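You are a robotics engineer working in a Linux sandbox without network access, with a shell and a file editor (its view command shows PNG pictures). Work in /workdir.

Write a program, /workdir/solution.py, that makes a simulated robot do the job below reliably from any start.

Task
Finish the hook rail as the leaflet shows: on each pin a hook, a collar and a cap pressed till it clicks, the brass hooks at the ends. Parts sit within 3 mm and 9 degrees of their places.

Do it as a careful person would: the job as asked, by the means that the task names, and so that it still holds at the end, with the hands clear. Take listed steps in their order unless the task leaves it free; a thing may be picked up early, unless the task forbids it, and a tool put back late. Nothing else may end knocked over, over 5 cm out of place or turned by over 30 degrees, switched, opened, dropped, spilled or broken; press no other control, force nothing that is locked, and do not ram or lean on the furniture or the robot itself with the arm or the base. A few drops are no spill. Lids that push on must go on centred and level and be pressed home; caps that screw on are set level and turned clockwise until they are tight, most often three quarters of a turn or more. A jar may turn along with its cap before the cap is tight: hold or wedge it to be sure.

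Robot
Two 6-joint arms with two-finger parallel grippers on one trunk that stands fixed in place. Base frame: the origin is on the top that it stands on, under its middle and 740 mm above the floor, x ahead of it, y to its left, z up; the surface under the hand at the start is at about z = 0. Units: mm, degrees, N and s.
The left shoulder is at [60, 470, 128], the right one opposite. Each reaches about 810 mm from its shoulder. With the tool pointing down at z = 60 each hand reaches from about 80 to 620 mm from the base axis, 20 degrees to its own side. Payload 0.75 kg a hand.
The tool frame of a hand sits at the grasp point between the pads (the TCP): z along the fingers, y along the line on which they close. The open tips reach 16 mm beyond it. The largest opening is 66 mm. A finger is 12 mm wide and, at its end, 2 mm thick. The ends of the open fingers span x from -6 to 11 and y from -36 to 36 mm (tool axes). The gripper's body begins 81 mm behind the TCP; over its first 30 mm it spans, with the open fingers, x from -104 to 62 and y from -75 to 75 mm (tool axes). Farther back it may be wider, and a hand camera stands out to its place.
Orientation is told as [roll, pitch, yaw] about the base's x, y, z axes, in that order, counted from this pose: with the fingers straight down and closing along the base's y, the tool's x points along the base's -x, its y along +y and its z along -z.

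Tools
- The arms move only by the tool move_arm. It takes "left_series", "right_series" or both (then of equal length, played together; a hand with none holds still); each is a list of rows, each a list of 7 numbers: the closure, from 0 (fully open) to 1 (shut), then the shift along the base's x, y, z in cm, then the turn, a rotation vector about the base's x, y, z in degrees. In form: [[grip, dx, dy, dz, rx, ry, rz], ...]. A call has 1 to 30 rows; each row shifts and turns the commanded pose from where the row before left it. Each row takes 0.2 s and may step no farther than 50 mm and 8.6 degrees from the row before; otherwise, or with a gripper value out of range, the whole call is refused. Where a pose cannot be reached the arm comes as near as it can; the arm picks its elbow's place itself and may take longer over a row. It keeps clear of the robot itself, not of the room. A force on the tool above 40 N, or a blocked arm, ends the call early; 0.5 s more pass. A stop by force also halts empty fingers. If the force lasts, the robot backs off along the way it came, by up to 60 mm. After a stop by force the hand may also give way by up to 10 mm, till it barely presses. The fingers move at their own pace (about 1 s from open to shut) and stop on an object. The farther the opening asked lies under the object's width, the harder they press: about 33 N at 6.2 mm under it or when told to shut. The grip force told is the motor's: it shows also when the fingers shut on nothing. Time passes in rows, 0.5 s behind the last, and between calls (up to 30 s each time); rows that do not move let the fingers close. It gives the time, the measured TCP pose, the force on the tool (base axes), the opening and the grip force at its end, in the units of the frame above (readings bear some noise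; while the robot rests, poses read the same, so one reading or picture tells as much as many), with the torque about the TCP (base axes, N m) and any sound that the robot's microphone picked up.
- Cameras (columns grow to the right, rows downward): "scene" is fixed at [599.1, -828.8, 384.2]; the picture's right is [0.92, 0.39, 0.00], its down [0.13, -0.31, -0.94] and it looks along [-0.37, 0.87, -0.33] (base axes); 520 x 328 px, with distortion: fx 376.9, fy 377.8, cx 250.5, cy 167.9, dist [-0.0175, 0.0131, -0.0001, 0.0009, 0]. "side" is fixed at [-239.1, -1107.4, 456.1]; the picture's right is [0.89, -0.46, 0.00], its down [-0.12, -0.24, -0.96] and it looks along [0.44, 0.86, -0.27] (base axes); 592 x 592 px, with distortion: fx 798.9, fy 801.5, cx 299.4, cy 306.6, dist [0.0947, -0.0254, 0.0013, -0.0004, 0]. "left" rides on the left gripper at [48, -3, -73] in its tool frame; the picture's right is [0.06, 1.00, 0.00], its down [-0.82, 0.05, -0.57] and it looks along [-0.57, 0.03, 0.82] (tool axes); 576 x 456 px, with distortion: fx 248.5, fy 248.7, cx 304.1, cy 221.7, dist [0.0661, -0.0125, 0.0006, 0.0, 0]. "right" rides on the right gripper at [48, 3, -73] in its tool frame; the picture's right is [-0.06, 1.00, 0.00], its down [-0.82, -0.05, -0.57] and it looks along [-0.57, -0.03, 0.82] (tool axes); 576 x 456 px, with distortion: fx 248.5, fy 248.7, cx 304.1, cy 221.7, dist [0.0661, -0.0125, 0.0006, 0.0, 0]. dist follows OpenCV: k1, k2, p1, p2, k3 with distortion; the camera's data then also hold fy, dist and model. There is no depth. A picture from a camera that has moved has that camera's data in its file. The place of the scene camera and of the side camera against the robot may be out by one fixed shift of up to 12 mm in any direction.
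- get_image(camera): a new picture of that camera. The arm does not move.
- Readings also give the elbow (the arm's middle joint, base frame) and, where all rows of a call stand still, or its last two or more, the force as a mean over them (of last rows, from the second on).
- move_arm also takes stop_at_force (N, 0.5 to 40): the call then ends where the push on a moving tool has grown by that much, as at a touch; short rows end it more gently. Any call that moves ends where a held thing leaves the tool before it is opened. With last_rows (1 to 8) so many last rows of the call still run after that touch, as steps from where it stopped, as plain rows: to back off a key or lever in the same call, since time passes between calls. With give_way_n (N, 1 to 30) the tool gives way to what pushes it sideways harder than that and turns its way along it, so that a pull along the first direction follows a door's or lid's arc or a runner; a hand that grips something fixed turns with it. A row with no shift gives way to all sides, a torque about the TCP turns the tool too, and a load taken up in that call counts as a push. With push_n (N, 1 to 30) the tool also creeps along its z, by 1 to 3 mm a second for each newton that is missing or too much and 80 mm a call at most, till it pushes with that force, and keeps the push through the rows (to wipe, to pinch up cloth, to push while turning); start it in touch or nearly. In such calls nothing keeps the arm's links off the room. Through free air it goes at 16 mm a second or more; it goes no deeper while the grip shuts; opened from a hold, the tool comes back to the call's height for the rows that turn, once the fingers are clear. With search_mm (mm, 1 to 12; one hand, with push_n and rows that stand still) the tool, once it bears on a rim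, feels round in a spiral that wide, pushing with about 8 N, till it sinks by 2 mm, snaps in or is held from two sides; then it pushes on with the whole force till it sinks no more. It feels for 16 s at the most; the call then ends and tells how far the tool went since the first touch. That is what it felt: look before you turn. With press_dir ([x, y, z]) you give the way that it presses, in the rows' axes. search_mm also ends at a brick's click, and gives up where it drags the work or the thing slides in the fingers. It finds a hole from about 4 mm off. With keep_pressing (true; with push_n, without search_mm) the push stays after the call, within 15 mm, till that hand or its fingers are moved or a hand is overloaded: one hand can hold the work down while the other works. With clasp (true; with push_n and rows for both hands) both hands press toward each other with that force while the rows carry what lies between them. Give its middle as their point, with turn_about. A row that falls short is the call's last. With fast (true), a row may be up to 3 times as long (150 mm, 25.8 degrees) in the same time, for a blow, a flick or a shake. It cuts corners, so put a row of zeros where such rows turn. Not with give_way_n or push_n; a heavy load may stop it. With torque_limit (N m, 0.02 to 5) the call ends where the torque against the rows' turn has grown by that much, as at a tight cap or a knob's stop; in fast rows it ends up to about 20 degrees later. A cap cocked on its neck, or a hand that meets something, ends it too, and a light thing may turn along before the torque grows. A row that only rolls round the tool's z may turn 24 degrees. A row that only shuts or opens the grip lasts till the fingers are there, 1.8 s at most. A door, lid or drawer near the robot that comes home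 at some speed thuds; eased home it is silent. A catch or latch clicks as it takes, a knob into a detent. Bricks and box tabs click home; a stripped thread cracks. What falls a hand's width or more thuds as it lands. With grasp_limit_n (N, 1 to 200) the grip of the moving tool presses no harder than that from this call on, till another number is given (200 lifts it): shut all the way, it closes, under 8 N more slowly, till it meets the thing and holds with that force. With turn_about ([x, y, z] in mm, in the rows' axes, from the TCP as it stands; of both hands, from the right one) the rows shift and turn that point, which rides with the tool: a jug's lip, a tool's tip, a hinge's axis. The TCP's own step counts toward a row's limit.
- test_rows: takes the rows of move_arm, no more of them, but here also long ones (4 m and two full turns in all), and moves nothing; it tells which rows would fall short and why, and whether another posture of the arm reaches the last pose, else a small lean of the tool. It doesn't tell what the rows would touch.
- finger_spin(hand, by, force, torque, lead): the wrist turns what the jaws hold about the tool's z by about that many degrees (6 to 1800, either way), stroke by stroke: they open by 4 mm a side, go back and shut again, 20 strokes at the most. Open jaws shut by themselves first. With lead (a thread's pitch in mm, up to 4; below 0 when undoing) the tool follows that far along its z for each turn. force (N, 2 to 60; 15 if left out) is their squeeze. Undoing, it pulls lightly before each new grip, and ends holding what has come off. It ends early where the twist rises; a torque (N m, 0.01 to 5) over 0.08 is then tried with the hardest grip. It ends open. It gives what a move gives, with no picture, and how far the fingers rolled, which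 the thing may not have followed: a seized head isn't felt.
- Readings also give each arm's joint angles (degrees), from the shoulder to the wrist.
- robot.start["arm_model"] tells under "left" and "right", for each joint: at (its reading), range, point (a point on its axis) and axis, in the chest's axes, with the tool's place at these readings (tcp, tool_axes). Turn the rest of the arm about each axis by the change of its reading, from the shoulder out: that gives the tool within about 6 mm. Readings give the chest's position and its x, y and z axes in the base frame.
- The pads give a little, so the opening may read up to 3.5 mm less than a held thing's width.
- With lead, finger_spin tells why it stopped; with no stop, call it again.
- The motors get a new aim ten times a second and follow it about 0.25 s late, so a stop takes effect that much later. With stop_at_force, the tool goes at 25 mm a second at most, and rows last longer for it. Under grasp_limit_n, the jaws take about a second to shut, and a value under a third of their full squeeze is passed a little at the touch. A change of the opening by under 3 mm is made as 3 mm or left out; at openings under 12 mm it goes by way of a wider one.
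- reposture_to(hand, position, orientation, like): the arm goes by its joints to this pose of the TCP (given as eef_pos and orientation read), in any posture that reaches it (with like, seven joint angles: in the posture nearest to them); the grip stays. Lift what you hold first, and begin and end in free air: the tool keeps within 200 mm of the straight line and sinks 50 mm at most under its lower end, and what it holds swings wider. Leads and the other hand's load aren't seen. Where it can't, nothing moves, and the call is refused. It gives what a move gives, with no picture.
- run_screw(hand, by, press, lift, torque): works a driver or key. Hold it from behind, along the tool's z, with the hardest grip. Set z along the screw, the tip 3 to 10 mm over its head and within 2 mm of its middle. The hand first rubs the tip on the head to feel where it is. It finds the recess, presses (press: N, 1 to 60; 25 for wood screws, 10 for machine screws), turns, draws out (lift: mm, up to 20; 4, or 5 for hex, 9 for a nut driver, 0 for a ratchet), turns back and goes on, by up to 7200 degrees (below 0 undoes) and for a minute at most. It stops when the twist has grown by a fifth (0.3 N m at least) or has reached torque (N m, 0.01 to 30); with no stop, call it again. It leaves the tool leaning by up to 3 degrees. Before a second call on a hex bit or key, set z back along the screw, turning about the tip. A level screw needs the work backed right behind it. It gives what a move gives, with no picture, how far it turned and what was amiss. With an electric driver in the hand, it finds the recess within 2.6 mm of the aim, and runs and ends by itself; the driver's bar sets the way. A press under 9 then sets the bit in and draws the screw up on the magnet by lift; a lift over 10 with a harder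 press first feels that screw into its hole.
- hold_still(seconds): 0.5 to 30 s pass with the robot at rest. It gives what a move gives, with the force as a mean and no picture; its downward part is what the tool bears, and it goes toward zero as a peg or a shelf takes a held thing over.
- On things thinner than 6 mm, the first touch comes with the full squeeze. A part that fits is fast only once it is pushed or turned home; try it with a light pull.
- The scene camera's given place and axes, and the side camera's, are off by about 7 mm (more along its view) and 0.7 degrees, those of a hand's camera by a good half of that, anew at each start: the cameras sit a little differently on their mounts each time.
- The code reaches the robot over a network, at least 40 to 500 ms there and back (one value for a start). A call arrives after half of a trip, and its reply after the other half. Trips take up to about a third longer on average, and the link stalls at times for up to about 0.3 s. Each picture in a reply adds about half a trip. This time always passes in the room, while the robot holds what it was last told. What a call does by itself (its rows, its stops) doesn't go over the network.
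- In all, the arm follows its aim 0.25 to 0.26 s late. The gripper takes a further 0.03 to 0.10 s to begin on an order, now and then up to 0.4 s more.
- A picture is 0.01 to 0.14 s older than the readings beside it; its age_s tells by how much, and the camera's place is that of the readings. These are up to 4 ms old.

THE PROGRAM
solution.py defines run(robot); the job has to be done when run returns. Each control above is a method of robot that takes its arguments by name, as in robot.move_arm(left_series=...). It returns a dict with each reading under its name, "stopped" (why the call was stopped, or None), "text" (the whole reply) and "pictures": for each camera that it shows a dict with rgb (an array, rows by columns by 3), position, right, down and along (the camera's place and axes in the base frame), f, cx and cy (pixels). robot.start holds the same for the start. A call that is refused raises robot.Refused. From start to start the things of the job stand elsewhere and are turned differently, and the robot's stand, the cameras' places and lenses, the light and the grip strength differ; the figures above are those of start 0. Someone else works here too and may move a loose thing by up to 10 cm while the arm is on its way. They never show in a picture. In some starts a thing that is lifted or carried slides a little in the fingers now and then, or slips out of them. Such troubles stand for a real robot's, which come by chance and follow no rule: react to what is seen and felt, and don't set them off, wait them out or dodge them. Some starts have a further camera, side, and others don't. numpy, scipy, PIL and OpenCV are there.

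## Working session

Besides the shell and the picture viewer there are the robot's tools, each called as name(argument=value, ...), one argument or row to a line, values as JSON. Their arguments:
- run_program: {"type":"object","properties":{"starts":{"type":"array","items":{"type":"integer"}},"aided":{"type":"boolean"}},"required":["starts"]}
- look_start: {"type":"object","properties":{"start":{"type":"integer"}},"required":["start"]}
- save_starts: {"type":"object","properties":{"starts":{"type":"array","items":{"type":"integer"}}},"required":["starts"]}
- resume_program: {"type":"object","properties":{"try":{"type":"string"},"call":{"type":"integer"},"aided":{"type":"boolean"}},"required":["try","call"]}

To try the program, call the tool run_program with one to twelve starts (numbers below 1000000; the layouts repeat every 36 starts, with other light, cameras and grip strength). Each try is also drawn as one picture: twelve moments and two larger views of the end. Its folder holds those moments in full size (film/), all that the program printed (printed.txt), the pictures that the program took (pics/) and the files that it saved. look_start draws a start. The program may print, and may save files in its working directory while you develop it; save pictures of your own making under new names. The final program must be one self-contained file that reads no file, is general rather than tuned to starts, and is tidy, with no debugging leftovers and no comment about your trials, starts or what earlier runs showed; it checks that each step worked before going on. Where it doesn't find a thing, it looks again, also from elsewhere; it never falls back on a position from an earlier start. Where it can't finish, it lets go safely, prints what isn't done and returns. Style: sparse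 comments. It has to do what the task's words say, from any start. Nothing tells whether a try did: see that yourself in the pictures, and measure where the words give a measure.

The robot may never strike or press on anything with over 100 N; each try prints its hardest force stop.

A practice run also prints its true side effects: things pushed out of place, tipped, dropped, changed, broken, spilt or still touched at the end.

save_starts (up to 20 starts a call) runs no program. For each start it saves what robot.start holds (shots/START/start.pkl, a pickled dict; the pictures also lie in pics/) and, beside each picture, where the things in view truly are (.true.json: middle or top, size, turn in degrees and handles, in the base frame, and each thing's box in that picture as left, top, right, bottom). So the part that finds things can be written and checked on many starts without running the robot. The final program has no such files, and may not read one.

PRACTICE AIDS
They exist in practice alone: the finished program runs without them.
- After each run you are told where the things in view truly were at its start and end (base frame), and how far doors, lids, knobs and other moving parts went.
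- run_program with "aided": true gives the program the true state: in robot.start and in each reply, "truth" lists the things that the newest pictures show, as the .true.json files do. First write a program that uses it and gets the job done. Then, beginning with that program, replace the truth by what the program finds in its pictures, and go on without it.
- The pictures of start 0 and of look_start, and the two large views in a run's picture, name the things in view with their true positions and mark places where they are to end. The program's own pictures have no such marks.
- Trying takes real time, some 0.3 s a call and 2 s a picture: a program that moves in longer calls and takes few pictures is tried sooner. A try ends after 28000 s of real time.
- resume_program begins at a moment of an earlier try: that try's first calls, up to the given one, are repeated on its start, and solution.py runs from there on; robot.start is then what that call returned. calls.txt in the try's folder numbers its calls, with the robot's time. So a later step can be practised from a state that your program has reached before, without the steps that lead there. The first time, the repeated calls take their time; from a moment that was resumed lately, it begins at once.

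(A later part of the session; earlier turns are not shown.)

```bash
cd /workdir; ls; ls src tools runs | head -120; wc -l src/*.py tools/*.py
```

```text
pics
runs
shots
solution.py
src
start0
tools
runs:
003_start0
004_start0
004_start1
004_start13
005_start0
006_start18
006_start19
006_start22
006_start26
006_start3
006_start30
006_start35
006_start5
006_start6
006_start9
007_start0
007_start1
007_start13
008_start0
008_start1
009_start0
009_start1
009_start13
009_start22
010_start0

src:
a_geometry.py
b_calibration.py
c_rail.py
d_shapes.py
e_bench.py
f_arm.py

tools:
body.py
cam.py
dev.py
errfit.py
fake.py
kin.py
l6.py
lib.py
mont.py
motion0.py
railba.py
summ.py
  118 src/a_geometry.py
  187 src/b_calibration.py
  153 src/c_rail.py
  161 src/d_shapes.py
  164 src/e_bench.py
  151 src/f_arm.py
   50 tools/body.py
   30 tools/cam.py
   21 tools/dev.py
   33 tools/errfit.py
   23 tools/fake.py
   38 tools/kin.py
   11 tools/l6.py
   19 tools/lib.py
   17 tools/mont.py
  100 tools/motion0.py
   99 tools/railba.py
   16 tools/summ.py
 1391 total
```

```bash
cd /workdir; cat src/a_geometry.py src/b_calibration.py
```

```text
import cv2
import numpy as np
from scipy import ndimage as ndi
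from scipy.linalg import block_diag
from scipy.spatial.transform import Rotation

UP = np.array([0.0, 0.0, 1.0])
DOWN = np.diag([-1.0, 1.0, -1.0])


def turn(vector):
    return cv2.Rodrigues(np.asarray(vector, float))[0]


def turn_vector(matrix):
    return Rotation.from_matrix(matrix).as_rotvec()


def about(axis, angle):
    c, s = np.cos(angle), np.sin(angle)
    i, j = (axis + 1) % 3, (axis + 2) % 3
    m = np.eye(3)
    m[i, i], m[j, j], m[j, i], m[i, j] = c, c, s, -s
    return m


def unit(v):
    v = np.asarray(v, float)
    return v / np.maximum(np.linalg.norm(v, axis=-1, keepdims=True), 1e-9)


def wrap(angle):
    return (angle + np.pi) % (2 * np.pi) - np.pi


class Pose:
    def __init__(self, p=(0, 0, 0), R=None):
        self.p = np.array(p, float)
        self.R = np.eye(3) if R is None else R

    def __matmul__(self, other):
        return Pose(self.p + self.R @ other.p, self.R @ other.R)

    def __call__(self, points):
        return np.asarray(points, float) @ self.R.T + self.p

    def inv(self):
        return Pose(-self.R.T @ self.p, self.R.T)

    def shifted(self, shift):
        return Pose(self.p + shift, self.R)

    def nudged(self, x):
        return Pose(self.p + x[:3], turn(x[3:6]) @ self.R)

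    def minus(self, other):
        return np.r_[self.p - other.p, turn_vector(self.R @ other.R.T)]


def hand_down(p, yaw=0.0):
    return Pose(p, about(2, yaw) @ DOWN)


class Chain:
    """Kinematics of one arm; angles in radians, right-handed, zero when it points up."""
    UPPER = np.array([59.5, 0.0, 300.0])
    FORE, HAND = 300.0, 199.75
    AXES = (2, 1, 1, 2, 1, 2)
    LOW = np.radians([-170, -95, 26, -150, 12, -171])
    HIGH = np.radians([170, 68, 170, 150, 121, 171])

    def __init__(self, shoulder):
        self.shoulder = np.array(shoulder, float)

    def frames(self, q):
        R, p, points, axes = np.eye(3), self.shoulder, [], []
        for j, axis in enumerate(self.AXES):
            points.append(p)
            axes.append(R[:, axis])
            R = R @ about(axis, q[j])
            if j == 1:
                p = p + R @ self.UPPER
            elif j == 2:
                p = p + R[:, 2] * self.FORE
        return np.array(points), np.array(axes), Pose(p + R[:, 2] * self.HAND, R)

    def forward(self, q):
        return self.frames(q)[2]

    def jacobian(self, q):
        points, axes, tool = self.frames(q)
        return np.vstack([np.cross(axes, tool.p - points).T, axes.T])

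    def weights(self, q):
        points, axes, tool = self.frames(q)
        masses = ((1.3, (points[1] + points[2]) / 2), (1.2, (points[2] + points[4]) / 2),
                  (1.0, tool([0, 0, -100])))
        moments = np.zeros(6)
        for (mass, centre), last in zip(masses, (2, 3, 5)):
            arms = np.cross(centre - points[:last], -UP)
            moments[:last] += mass * 0.00981 * (arms * axes[:last]).sum(1)
        return moments

    def inverse(self, pose):
        w = pose.p - pose.R[:, 2] * self.HAND - self.shoulder
        radius, upper = np.hypot(w[0], w[1]), np.linalg.norm(self.UPPER)
        kink = np.arctan2(self.UPPER[0], self.UPPER[2])
        cosine = (w @ w - upper ** 2 - self.FORE ** 2) / (2 * upper * self.FORE)
        bend = np.arccos(np.clip(cosine, -1, 1))
        q0 = np.arctan2(w[1], w[0])
        q1 = (np.arctan2(radius, w[2]) - kink
              - np.arctan2(self.FORE * np.sin(bend), upper + self.FORE * np.cos(bend)))
        m = (about(2, q0) @ about(1, q1 + bend + kink)).T @ pose.R
        return np.array([q0, q1, bend + kink, np.arctan2(m[1, 2], m[0, 2]),
                         np.arccos(np.clip(m[2, 2], -1, 1)), np.arctan2(m[2, 1], -m[2, 0])])

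    def margin(self, q):
        return np.degrees(min((q - self.LOW).min(), (self.HIGH - q).min()))


def sample(image, pixels):
    pixels = np.asarray(pixels, np.float32)
    if not pixels.size:
        return np.zeros(pixels.shape[:-1])
    grid = pixels.reshape(len(pixels), -1, 2)
    return cv2.remap(image, grid, None, cv2.INTER_LINEAR, borderMode=cv2.BORDER_REPLICATE).reshape(pixels.shape[:-1])


def blur(image, sigma):
    return cv2.GaussianBlur(image, (0, 0), sigma)


def disc(size):
    return cv2.getStructuringElement(cv2.MORPH_ELLIPSE, (size, size))


def fill_hull(mask, pixels, value, border):
    hull = np.round(cv2.convexHull(np.clip(pixels, -2000, 2000).astype(np.float32))).astype(np.int32)
    cv2.fillConvexPoly(mask, hull, value)
    cv2.polylines(mask, [hull], True, value, 2 * int(border) + 1)


def slopes(function, x, steps):
    y = function(x)
    return y, np.array([(function(x + s * e) - y) / s for s, e in zip(steps, np.eye(len(x)))]).T


def fit(misses, x0, information, steps, start=None, rounds=6):
    """Robust Gauss-Newton with a Gaussian prior; misses are in units of their noise."""
    x = x0.copy() if start is None else start.copy()
    for k in range(rounds):
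        r, J = slopes(misses, x, steps)
        w = 1 / (1 + (r / 2) ** 2) if k or start is not None else np.ones(len(r))
        normal = information + J.T @ (J * w[:, None])
        step = np.linalg.solve(normal, information @ (x0 - x) - J.T @ (w * r))
        x += step
        if step @ normal @ step < 0.01 and k:
            break
    return x, normal


class View:
    """One picture of a hand camera; pose is where that camera is believed to have been."""

    def __init__(self, picture, side, q, gap):
        self.side, self.q, self.gap = side, q, gap
        self.rgb = blur(picture["rgb"].astype(np.float32), 0.5)
        self.focal = np.array([picture["f"], picture.get("fy", picture["f"])])
        self.centre = np.array([picture["cx"], picture["cy"]])
        self.dist = np.array(picture.get("dist", np.zeros(5)), float)
        self.size = np.array(self.rgb.shape[1::-1])
        self.light = self.rgb.mean(2)
        R, G, B = self.rgb.transpose(2, 0, 1)
        self.red = (R - G) / (R + G + 20)
        self.warm = (R - B) / (R + B + 20)
        self.yellow = (G - B) / (G + B + 20)
        self.bright = np.log(self.light + 10)
        self.maps = {}
        self.pose = self.mount = self.hidden = None

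    def project(self, points, pose=None):
        pose = pose or self.pose
        local = (np.asarray(points, float) - pose.p) @ pose.R
        xy = local[..., :2] / np.maximum(local[..., 2:], 1.0)
        r2 = np.minimum((xy ** 2).sum(-1, keepdims=True), 3.0)
        k1, k2, p1, p2, k3 = self.dist
        shear = 2 * xy[..., :1] * xy[..., 1:] * [p1, p2] + (r2 + 2 * xy ** 2) * [p2, p1]
        return (xy * (1 + r2 * (k1 + r2 * (k2 + r2 * k3))) + shear) * self.focal + self.centre

    def rays(self, pixels):
        pixels = np.asarray(pixels, float)
        seen = (pixels - self.centre) / self.focal
        xy = seen.copy()
        for _ in range(6):
            ray = np.concatenate([xy, np.ones_like(xy[..., :1])], -1)
            xy = xy + seen - (self.project(ray * 100, Pose()) - self.centre) / self.focal
        return unit(ray) @ self.pose.R.T

    def on_level(self, pixels, z):
        rays = self.rays(pixels)
        return self.pose.p + rays * ((z - self.pose.p[2]) / np.minimum(rays[..., 2:], -0.05))

    def shows(self, pixels):
        return ((pixels > 3) & (pixels < self.size - 4)).all(-1) & (sample(self.hidden, pixels) == 0)

    def normals(self, points, along, outward, pose=None):
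        pixels = self.project(points, pose)
        across = unit(self.project(points + along, pose) - pixels)[:, ::-1] * [-1, 1]
        facing = ((self.project(points + outward, pose) - pixels) * across).sum(1)
        return pixels, across * np.sign(facing)[:, None]

    def steps(self, image, pixels, normals, reach, behind=False):
        """Places of a step in the image along each normal, with the levels before and after."""
        s = np.arange(-reach - 3, reach + 3.01, 0.25)
        line = pixels[:, None] + normals[:, None] * s[:, None]
        profile = sample(image, line)
        inner, outer = profile[:, :6].mean(1), profile[:, -6:].mean(1)
        share = (profile - outer[:, None]) / (inner - outer + 1e-6)[:, None]
        offset = s[0] - 0.125 + 0.25 * np.clip(1.6 * share - 0.3, 0, 1).sum(1)
        clean = (np.abs(share - (s < offset[:, None])) * (np.abs(s - offset[:, None]) > 2.5)).max(1)
        usable = (behind | self.shows(line).all(1)) & (clean < 0.4)
        return pixels + normals * offset[:, None], inner, outer, usable


class Calibration:
    """Kalman filter over each arm's joint offsets, flex and camera mount, and the rail's place."""
    ARM = np.r_[np.radians([1.0, 1.0, 1.0, 2.0, 2.0, 3.5, 0.05, 0.05]), 3.0, 3.0, 2.0,
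                [3.5] * 3, np.radians([0.5] * 3)]
    SHAKE = np.r_[0.15, 0.15, 0.25, np.radians([0.05] * 3)]

    def __init__(self, chains):
        self.chains = chains
        n = len(self.ARM)
        self.slots = {"left": np.arange(n), "right": np.arange(n, 2 * n)}
        self.x = np.zeros(2 * n + 3)
        self.P = np.diag(np.r_[self.ARM, self.ARM, 30.0, 30.0, 0.1] ** 2)

    def own(self, side, x=None):
        return (self.x if x is None else x)[self.slots[side]]

    def bias(self, side, q, x=None):
        own = self.own(side, x)
        return own[:6] + np.r_[0, own[6:8], 0, 0, 0] * self.chains[side].weights(q)

    def tool(self, side, q, x=None):
        return self.chains[side].forward(q + self.bias(side, q, x)).shifted(self.own(side, x)[8:11])

    def joints(self, side, pose):
        q = self.chains[side].inverse(pose.shifted(-self.own(side)[8:11]))
        return q - self.bias(side, q - self.bias(side, q))

    def mount(self, side, x=None):
        sign = 1 if side == "left" else -1
        nominal = Pose([47.7, -2.85 * sign, -72.7], about(2, np.pi / 2 - 0.06 * sign) @ about(0, -0.6119))
        return nominal.nudged(self.own(side, x)[11:])

    def rail(self, x=None):
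        x = self.x if x is None else x
        return Pose([x[-3], x[-2], RAIL_TOP], about(2, x[-1]))

    def place(self, view):
        view.mount = self.mount(view.side)
        view.pose = self.tool(view.side, view.q) @ view.mount
        hide_fingers(view)

    def state(self, view):
        """The part of the state that bears on a view, with that view's own small error added."""
        used = np.r_[self.slots[view.side], -3, -2, -1]
        x0 = np.r_[self.x[used], np.zeros(6)]
        P = block_diag(self.P[np.ix_(used, used)], np.diag(self.SHAKE ** 2))

        def poses(y):
            x = self.x.copy()
            x[used] = y[:-6]
            mount = self.mount(view.side, x)
            return (self.tool(view.side, view.q, x) @ mount).nudged(y[-6:]), mount, self.rail(x)
        return used, x0, P, poses

    def update(self, view, gather, reaches):
        """gather(camera, mount, rail, reach) measures and returns the misses as a function."""
        used, x0, P, poses = self.state(view)
        steps, y = 1e-3 * np.r_[self.ARM, 1, 1, 0.01, self.SHAKE], None
        for reach in reaches:
            misses = gather(*poses(x0 if y is None else y), reach)
            if misses is None:
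                return False
            y, normal = fit(lambda z: misses(*poses(z)), x0, np.linalg.inv(P), steps, y)
        gain = self.P[:, used] @ np.linalg.inv(P[:-6, :-6])
        self.x = self.x + gain @ (y - x0)[:-6]
        self.P = self.P + gain @ (np.linalg.inv(normal) - P)[:-6, :-6] @ gain.T
        self.P = (self.P + self.P.T) / 2
        view.pose, view.mount, _ = poses(y)
        return True

    def apparent(self, views, point, spread):
        """Joint covariance of the poses at which a thing at this point appears in the views."""
        rows = []
        for view in views:
            seen = view.pose.inv() @ Pose(point)
            A = slopes(lambda x: (self.tool(view.side, view.q, x) @ self.mount(view.side, x) @ seen)
                       .minus(Pose(point)), self.x, np.full(len(self.x), 1e-5))[1]
            rows.append(A)
        A, n = np.vstack(rows), len(views)
        return (A @ self.P @ A.T + np.kron(np.ones((n, n)), np.diag(spread ** 2))
                + np.kron(np.eye(n), np.diag((2 * self.SHAKE) ** 2)))
```

```bash
cd /workdir; cat src/c_rail.py src/d_shapes.py
```

```text
BOARD_TOP, RAIL_TOP = 18.0, 34.0
RAIL_HALF = np.array([23.37, 189.5])
PINS = np.array([[13.3, 80.35 * k, 20.0] for k in range(-2, 3)])
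STUDS = PINS + [-20.1, 0, -14.7]


def red_patch(view):
    """Middle, turn and size of the largest red patch, taken to lie at the rail's height."""
    mask = ((view.red > 0.2) & (view.rgb[..., 0] > 40)).astype(np.uint8)
    labels, count = ndi.label(cv2.morphologyEx(mask, cv2.MORPH_OPEN, disc(7)))
    best = None
    for k in range(1, count + 1):
        pixels = np.argwhere(labels == k)[::3, ::-1]
        points = view.on_level(pixels, RAIL_TOP)[:, :2]
        middle, size, angle = cv2.minAreaRect(points.astype(np.float32))
        if size[0] > size[1]:
            size, angle = size[::-1], angle + 90
        if 35 < size[0] < 65 and size[1] > 120 and (best is None or size[1] > best[2]):
            best = np.array(middle), wrap(np.radians(2 * angle)) / 2, size[1]
    return best


def pin_heads(view):
    """Centres of small grey spots on the red rail."""
    mask = ((view.red > 0.2) & (view.rgb[..., 0] > 40)).astype(np.uint8)
    near = cv2.dilate(cv2.morphologyEx(mask, cv2.MORPH_OPEN, np.ones((9, 9))), np.ones((17, 17)))
    dip = cv2.morphologyEx(view.warm, cv2.MORPH_BLACKHAT, disc(21))
    labels, _ = ndi.label((dip > 0.12) & (near > 0) & (view.rgb[..., 1] > 35))
    found = []
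    for k, (rows, cols) in enumerate(ndi.find_objects(labels), 1):
        box = np.s_[rows.start - 3:rows.stop + 3, cols.start - 3:cols.stop + 3]
        corners = np.array([[cols.start, rows.start], [cols.stop, rows.stop]])
        if np.ptp(corners, axis=0).max() > 24 or not view.shows(corners).all():
            continue
        spot, warm = labels[box] == k, view.warm[box]
        low = np.percentile(warm[spot], 15)
        high = np.percentile(warm[~ndi.binary_dilation(spot, iterations=2)], 30)
        if spot.sum() >= 6 and high - low > 0.12:
            weight = np.clip((0.7 - (warm - low) / (high - low)) / 0.45, 0, 1) * ndi.binary_dilation(spot)
            found.append(corners[0] - 3 + ndi.center_of_mass(weight)[::-1])
    return np.array(found).reshape(-1, 2)


def pair_up(expected, H, P, spots, noise=0.6):
    """Most likely pairing of expected pixels (slopes H, state covariance P) with spots."""
    def grow(pair):
        mean, C = expected.ravel().copy(), H @ P @ H.T
        pairs, score = [], 0.0
        while True:
            blocks = np.array([C[2 * i:2 * i + 2, 2 * i:2 * i + 2] for i in range(len(expected))])
            blocks += noise ** 2 * np.eye(2)
            d = spots[None] - mean.reshape(-1, 1, 2)
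            far = np.einsum("isa,iab,isb->is", d, np.linalg.inv(blocks), d)
            gains = np.where(far < 16, 8 - far / 2 - np.log(np.linalg.det(blocks))[:, None] / 2, -99)
            for i, s in pairs:
                gains[i], gains[:, s] = -99, -99
            i, s = pair if not pairs else np.unravel_index(gains.argmax(), gains.shape)
            if gains[i, s] < (0 if pairs else -9):
                return score, pairs
            pairs.append((i, s))
            score += gains[i, s]
            gain = C[:, 2 * i:2 * i + 2] @ np.linalg.inv(blocks[i])
            mean, C = mean + gain @ d[i, s], C - gain @ C[2 * i:2 * i + 2]
    seeds = np.argwhere(np.linalg.norm(expected[:, None] - spots, axis=2) < 70)
    return max([(0.0, [])] + [grow(tuple(seed)) for seed in seeds])[1]


def rail_edges(view, camera, rail, reach):
    """Points on the rail's outline: places on the rail, pixels and normals."""
    found = []
    for sign in (1, -1):
        outward = np.array([sign, 0.0, 0.0])
        local = outward * RAIL_HALF[0] + np.outer(np.arange(-180, 181, 6.0), [0, 1, 0])
        points = rail(local)
        if (camera.p - points[0]) @ rail.R @ outward > -3:
            continue
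        pixels, normals = view.normals(points, rail.R[:, 1], rail.R @ outward, camera)
        edge, inner, outer, usable = view.steps(view.red, pixels, normals, reach)
        usable &= (inner > 0.22) & (outer < inner - 0.12) & ((points - camera.p) @ camera.R[:, 2] > 30)
        usable &= sample(view.rgb[..., 0], edge + 3 * normals) > 45
        found.append(np.c_[local, edge, normals][usable])
    return np.vstack(found + [np.zeros((0, 7))])


def sight_rail(calibration, view, marks):
    """Refines the calibration by the rail's marks and edges; gives the marks that were seen."""
    _, x0, P, poses = calibration.state(view)

    def pixels(y):
        camera, _, rail = poses(y)
        return view.project(rail(marks), camera).ravel()
    expected, H = slopes(pixels, x0, 1e-2 * np.sqrt(np.diag(P)))
    spots = pin_heads(view)
    pairs = np.array(pair_up(expected.reshape(-1, 2), H, P, spots), int).reshape(-1, 2)
    seen, spots = marks[pairs[:, 0]], spots[pairs[:, 1]]
    unsure = np.sqrt(np.median(np.diag(H @ P @ H.T))) if len(marks) else 0.0
    if len(seen) < 3 and unsure > 4:
        return pairs[:0, 0]

    def gather(camera, mount, rail, reach):
        edges = rail_edges(view, camera, rail, reach) if reach else np.zeros((0, 7))
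        noise = max(0.6, 0.2 * np.sqrt(len(edges)))

        def misses(camera, mount, rail):
            across = ((view.project(rail(edges[:, :3]), camera) - edges[:, 3:5]) * edges[:, 5:]).sum(1)
            return np.r_[(view.project(rail(seen), camera) - spots).ravel() / 0.35, across / noise]
        return misses
    calibration.update(view, gather, (0, 4, 2))
    return pairs[:, 0]


FINGER = np.array([[15.5, 17.5, -20], [8.14, 2, 16], [8.14, 0, 16], [-1.61, 0, 16], [-14.5, 3.6, -20]])


def finger_outline(gap, sign):
    return (FINGER + [0, gap / 2, 0]) * [1, sign, 1]


def hide_fingers(view):
    mask = np.zeros(view.light.shape, np.uint8)
    for sign in (1, -1):
        a, b, c, d, e = finger_outline(view.gap, sign)
        rim = [b + (a - b) * t for t in (1.25, 1, 0.5, 0)] + [c] + [d + (e - d) * t for t in (0, 0.5, 1, 2)]
        pixels = view.project(rim, view.mount)
        side = 4 * view.size[0] * sign
        corners = [[pixels[-1, 0], 2 * view.size[1]], [side, 2 * view.size[1]], [side, pixels[0, 1]]]
        cv2.fillPoly(mask, [np.round(np.r_[pixels, corners]).astype(np.int32)], 1)
    mask[int(0.8 * view.size[1]):] = 1
    view.hidden = cv2.dilate(mask, disc(7))


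def sight_fingers(calibration, view):
    """Refines the camera's mount by the outline of the fingers."""
    points, along, outward = [], [], []
    for sign in (1, -1):
        a, b, c, d, e = finger_outline(view.gap, sign)
        for first, last, out in ((b, a, [1, 0, 0.5]), (c, d, [0, -sign, 0]), (d, e, [0, -sign, 0])):
            for t in np.linspace(0.2, 0.75, 6):
                points.append(first + t * (last - first))
                along.append(unit(last - first))
                outward.append(out)
    points, along, outward = np.array(points), np.array(along), np.array(outward)

    def gather(camera, mount, rail, reach):
        pixels, normals = view.normals(points, along, outward, mount)
        edge, inner, outer, usable = view.steps(view.light, pixels, normals, reach, behind=True)
        usable &= (inner < 60) & (outer > 1.6 * inner + 10)
        if usable.sum() < 20:
            return None
        return lambda camera, mount, rail: ((view.project(points, mount) - edge) * normals).sum(1)[usable] / 0.7
    return calibration.update(view, gather, (8, 3, 2))


def resample(nodes, spacing, lengths=None):
    """Evenly spaced points on a polyline, and the stretch that each lies on."""
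    if lengths is None:
        lengths = np.linalg.norm(np.diff(nodes, axis=0), axis=1)
    run = np.r_[0, np.cumsum(lengths)]
    count = max(int(run[-1] / spacing), 8)
    at = (np.arange(count) + 0.5) * run[-1] / count
    points = np.array([np.interp(at, run, column) for column in nodes.T]).T
    return points, np.searchsorted(run, at) - 1


def scale_at(view, point):
    return view.focal[0] / max((point - view.pose.p) @ view.pose.R[:, 2], 30.0)


def yawed(count, *rotations):
    return [about(2, 2 * np.pi * k / count) @ R for R in rotations for k in range(count)]


class Hook:
    """A wire loop. Its origin lies under the middle of the eye; the foot runs along -x."""
    FOOT = [[3.8, 0], [3.3, 1.9], [1.9, 3.3], [0, 3.8], [-2, 3.35], [-6.45, 2.2], [-12, 4.23], [-30, 4.23]]
    skin, seat = 1.1, 1.0

    def __init__(self, name, arm, topples):
        self.name, self.topples = name, np.radians(topples)
        half = np.r_[np.c_[self.FOOT, np.full(len(self.FOOT), self.skin)], arm]
        nodes = np.r_[half, half[-2::-1] * [1, -1, 1]]
        self.points, stretch = resample(nodes, 2.2)
        self.tangents = unit(np.diff(nodes, axis=0))[stretch]
        self.middle = (self.points.min(0) + self.points.max(0)) / 2
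        self.resting = yawed(36, np.eye(3), about(0, np.pi / 2), about(0, -np.pi / 2))
        self.leaning = yawed(24, *[about(1, a) @ about(0, b) for a in np.radians([-100, -70, -35, -17, 0, 17, 35])
                                   for b in np.radians([-110, -90, -70, -25, 0, 25, 70, 90, 110])])

    def wires(self, view, scale):
        size = 2 * max(int(3.5 * scale), 3) + 1
        if (self.name, size) not in view.maps:
            image = view.yellow if self is BRASS else -view.warm
            image = cv2.morphologyEx(blur(image, 0.5), cv2.MORPH_TOPHAT, disc(size))
            view.maps[self.name, size] = blur(image, size / 11) / 0.08
        return view.maps[self.name, size]

    def traces(self, view, pose, offsets, shifts=0):
        """Model points, lines across them in the picture and the evidence along those lines."""
        scale = scale_at(view, pose(self.middle))
        pixels = view.project(pose(self.points))
        along = view.project(pose(self.points + self.tangents)) - pixels
        normals = unit(along)[:, ::-1] * [-1, 1]
        clear = (np.linalg.norm(along, axis=1) > 0.35 * scale) & view.shows(pixels)
        lines = pixels[clear, None] + normals[clear, None] * offsets[:, None] + shifts
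        return self.points[clear], lines, sample(self.wires(view, scale), lines)

    def paint(self, mask, view, pose, value, border):
        width = 2 * (border + self.skin) * scale_at(view, pose(self.middle))
        cv2.polylines(mask, [np.round(view.project(pose(self.points))).astype(np.int32)], True, value, int(width))


class Round:
    """A body of revolution about z, given by radii and heights, with its base at the origin."""
    skin = 0.0

    def __init__(self, name, profile, seat, topples):
        self.name, self.seat, self.topples = name, seat, np.radians(topples)
        self.points = np.vstack([self.ring(r, z) for r, z in profile])
        self.height = profile[-1][1]
        self.middle = np.array([0, 0, self.height / 2])
        self.domed = len(profile) > 2
        self.resting = [np.eye(3)] + yawed(16, about(1, np.pi / 2))
        self.resting += [DOWN] + yawed(8, about(1, 2.75)) if self.domed else []
        self.leaning = yawed(16, *[about(1, a) for a in np.radians([20, 45, 70, 110, 135])])

    @staticmethod
    def ring(radius, z):
        angles = np.arange(36) * np.pi / 18
        return np.c_[radius * np.cos(angles), radius * np.sin(angles), np.full(36, z)]

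    def outline(self, view, pose, cloud, offsets, shifts):
        pixels = view.project(pose(cloud))
        hull = cv2.convexHull(pixels.astype(np.float32), returnPoints=False).ravel()
        hull = np.r_[hull, hull[0]]
        sides = np.diff(pixels[hull], axis=0)
        lengths = np.linalg.norm(sides, axis=1) + 1e-6
        points, stretch = resample(cloud[hull], 1.3 * scale_at(view, pose.p), lengths)
        pixels = view.project(pose(points))
        clear = view.shows(pixels)
        normals = (unit(sides)[stretch][:, ::-1] * [1, -1])[clear, None]
        lines = pixels[clear, None] + normals * offsets[:, None] + shifts
        return points[clear], lines, lambda image: sample(image, lines + normals) - sample(image, lines - normals)

    def traces(self, view, pose, offsets, shifts=0):
        facing = unit(view.pose.p - pose(self.middle)) @ pose.R[:, 2]
        if self.domed:
            face, holed = 0.0, facing < -0.6
            points, lines, rise = self.outline(view, pose, self.points, offsets, shifts)
            found = [(points, lines, (rise(view.red) - 0.3 * rise(view.bright)) / 0.06)]
        else:
            face, holed = self.height * (facing > 0), abs(facing) > 0.6
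            cloud = self.ring(7.5, face) if abs(pose.R[2, 2]) > 0.7 else self.points
            points, lines, rise = self.outline(view, pose, cloud, offsets, shifts)
            found = [(points, lines, (rise(view.warm) + 0.15 * np.abs(rise(view.bright))) / 0.06)]
        if holed:
            points, lines, rise = self.outline(view, pose, self.ring(2.5, face), offsets, shifts)
            found.append((points, lines, rise(view.bright) / 0.25))
        return [np.concatenate(column) for column in zip(*found)]

    def paint(self, mask, view, pose, value, border):
        fill_hull(mask, view.project(pose(self.points)), value, border * scale_at(view, pose.p))


STEEL = Hook("steel hook", [[-37, 4.23, 7.8], [-36, 4.23, 19.1], [-24, 4.23, 34.4], [-22.2, 0, 37.5]], 20)
BRASS = Hook("brass hook", [[-36.4, 4.23, 8.7], [-35.5, 4.23, 29.1], [-23.5, 4.23, 52.3], [-21.6, 0, 55.8]], 11)
COLLAR = Round("collar", [(7.5, 0), (7.5, 9)], 3.2, 59)
CAP = Round("cap", [(7.5, 0), (7.5, 11.5), (6.5, 13.4), (4.5, 15), (2, 15.9), (0, 16)], 13.0, 45)


def moved(shape, pose, x):
    """The pose shifted by x[:3] and turned by x[3:] about the middle of the shape."""
    R = turn(x[3:]) @ pose.R
    return Pose(pose(shape.middle) + x[:3] - R @ shape.middle, R)


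def crests(shape, view, pose, reach):
    """For each model point the nearest strong evidence: pixel, normal, strength and distance."""
    offsets = np.arange(-reach - 1, reach + 1.01, 0.5)
    points, lines, evidence = shape.traces(view, pose, offsets)
    before, here, after = evidence[:, :-2], evidence[:, 1:-1], evidence[:, 2:]
    liking = np.sqrt(np.clip(here, 0, None)) * np.exp(-(offsets[1:-1] / reach) ** 2 / 2)
    best = np.where((here >= before) & (here >= after), liking, -1).argmax(1)
    a, b, c = (m[np.arange(len(best)), best] for m in (before, here, after))
    distance = offsets[best + 1] + 0.25 * np.clip((c - a) / (2 * b - a - c + 1e-9), -1, 1)
    normals = unit(lines[:, -1] - lines[:, 0])
    strength = np.clip(1.5 * b - 0.5, 0, 1) * ((b >= a) & (b >= c))
    return points, lines[:, len(offsets) // 2] + normals * distance[:, None], normals, strength, distance


def align(shape, views, pose, covariance, reaches=(3.0, 2.0, 1.2, 0.8)):
    """Fits the pose at which the shape appears in each view; covariance ties these together.
    Gives the poses, the share of the model that each view bears out, and the prior's protest."""
    information = np.linalg.inv(covariance)
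    x, steps = np.zeros((len(views), 6)), [0.01] * 3 + [1e-3] * 3
    for reach in np.repeat(reaches, 2):
        normal, pull, shares = information.copy(), -information @ x.ravel(), []
        for k, view in enumerate(views):
            scale = scale_at(view, pose(shape.middle))
            span = np.ceil(max(reach * scale, 1.5) * 2) / 2
            points, pixels, normals, strength, distance = crests(shape, view, moved(shape, pose, x[k]), span)
            r, J = slopes(lambda y: ((view.project(moved(shape, pose, y)(points)) - pixels) * normals).sum(1),
                          x[k], steps)
            w = strength / (1 + (2 * r / span) ** 2) ** 2 / 0.6 ** 2
            swell = w / (w.sum() + 1 / 0.5 ** 2)
            weighted = J * w[:, None] - np.outer(swell, w @ J)
            block = np.s_[6 * k:6 * k + 6]
            normal[block, block] += J.T @ weighted
            pull[block] -= weighted.T @ r
            close = np.exp(-(distance / (0.6 + 0.3 * scale)) ** 2 / 2)
            shares.append((strength * close).sum() / max(len(points), 25))
        x += np.linalg.solve(normal, pull).reshape(-1, 6)
    return [moved(shape, pose, y) for y in x], np.array(shares), x.ravel() @ information @ x.ravel()
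```

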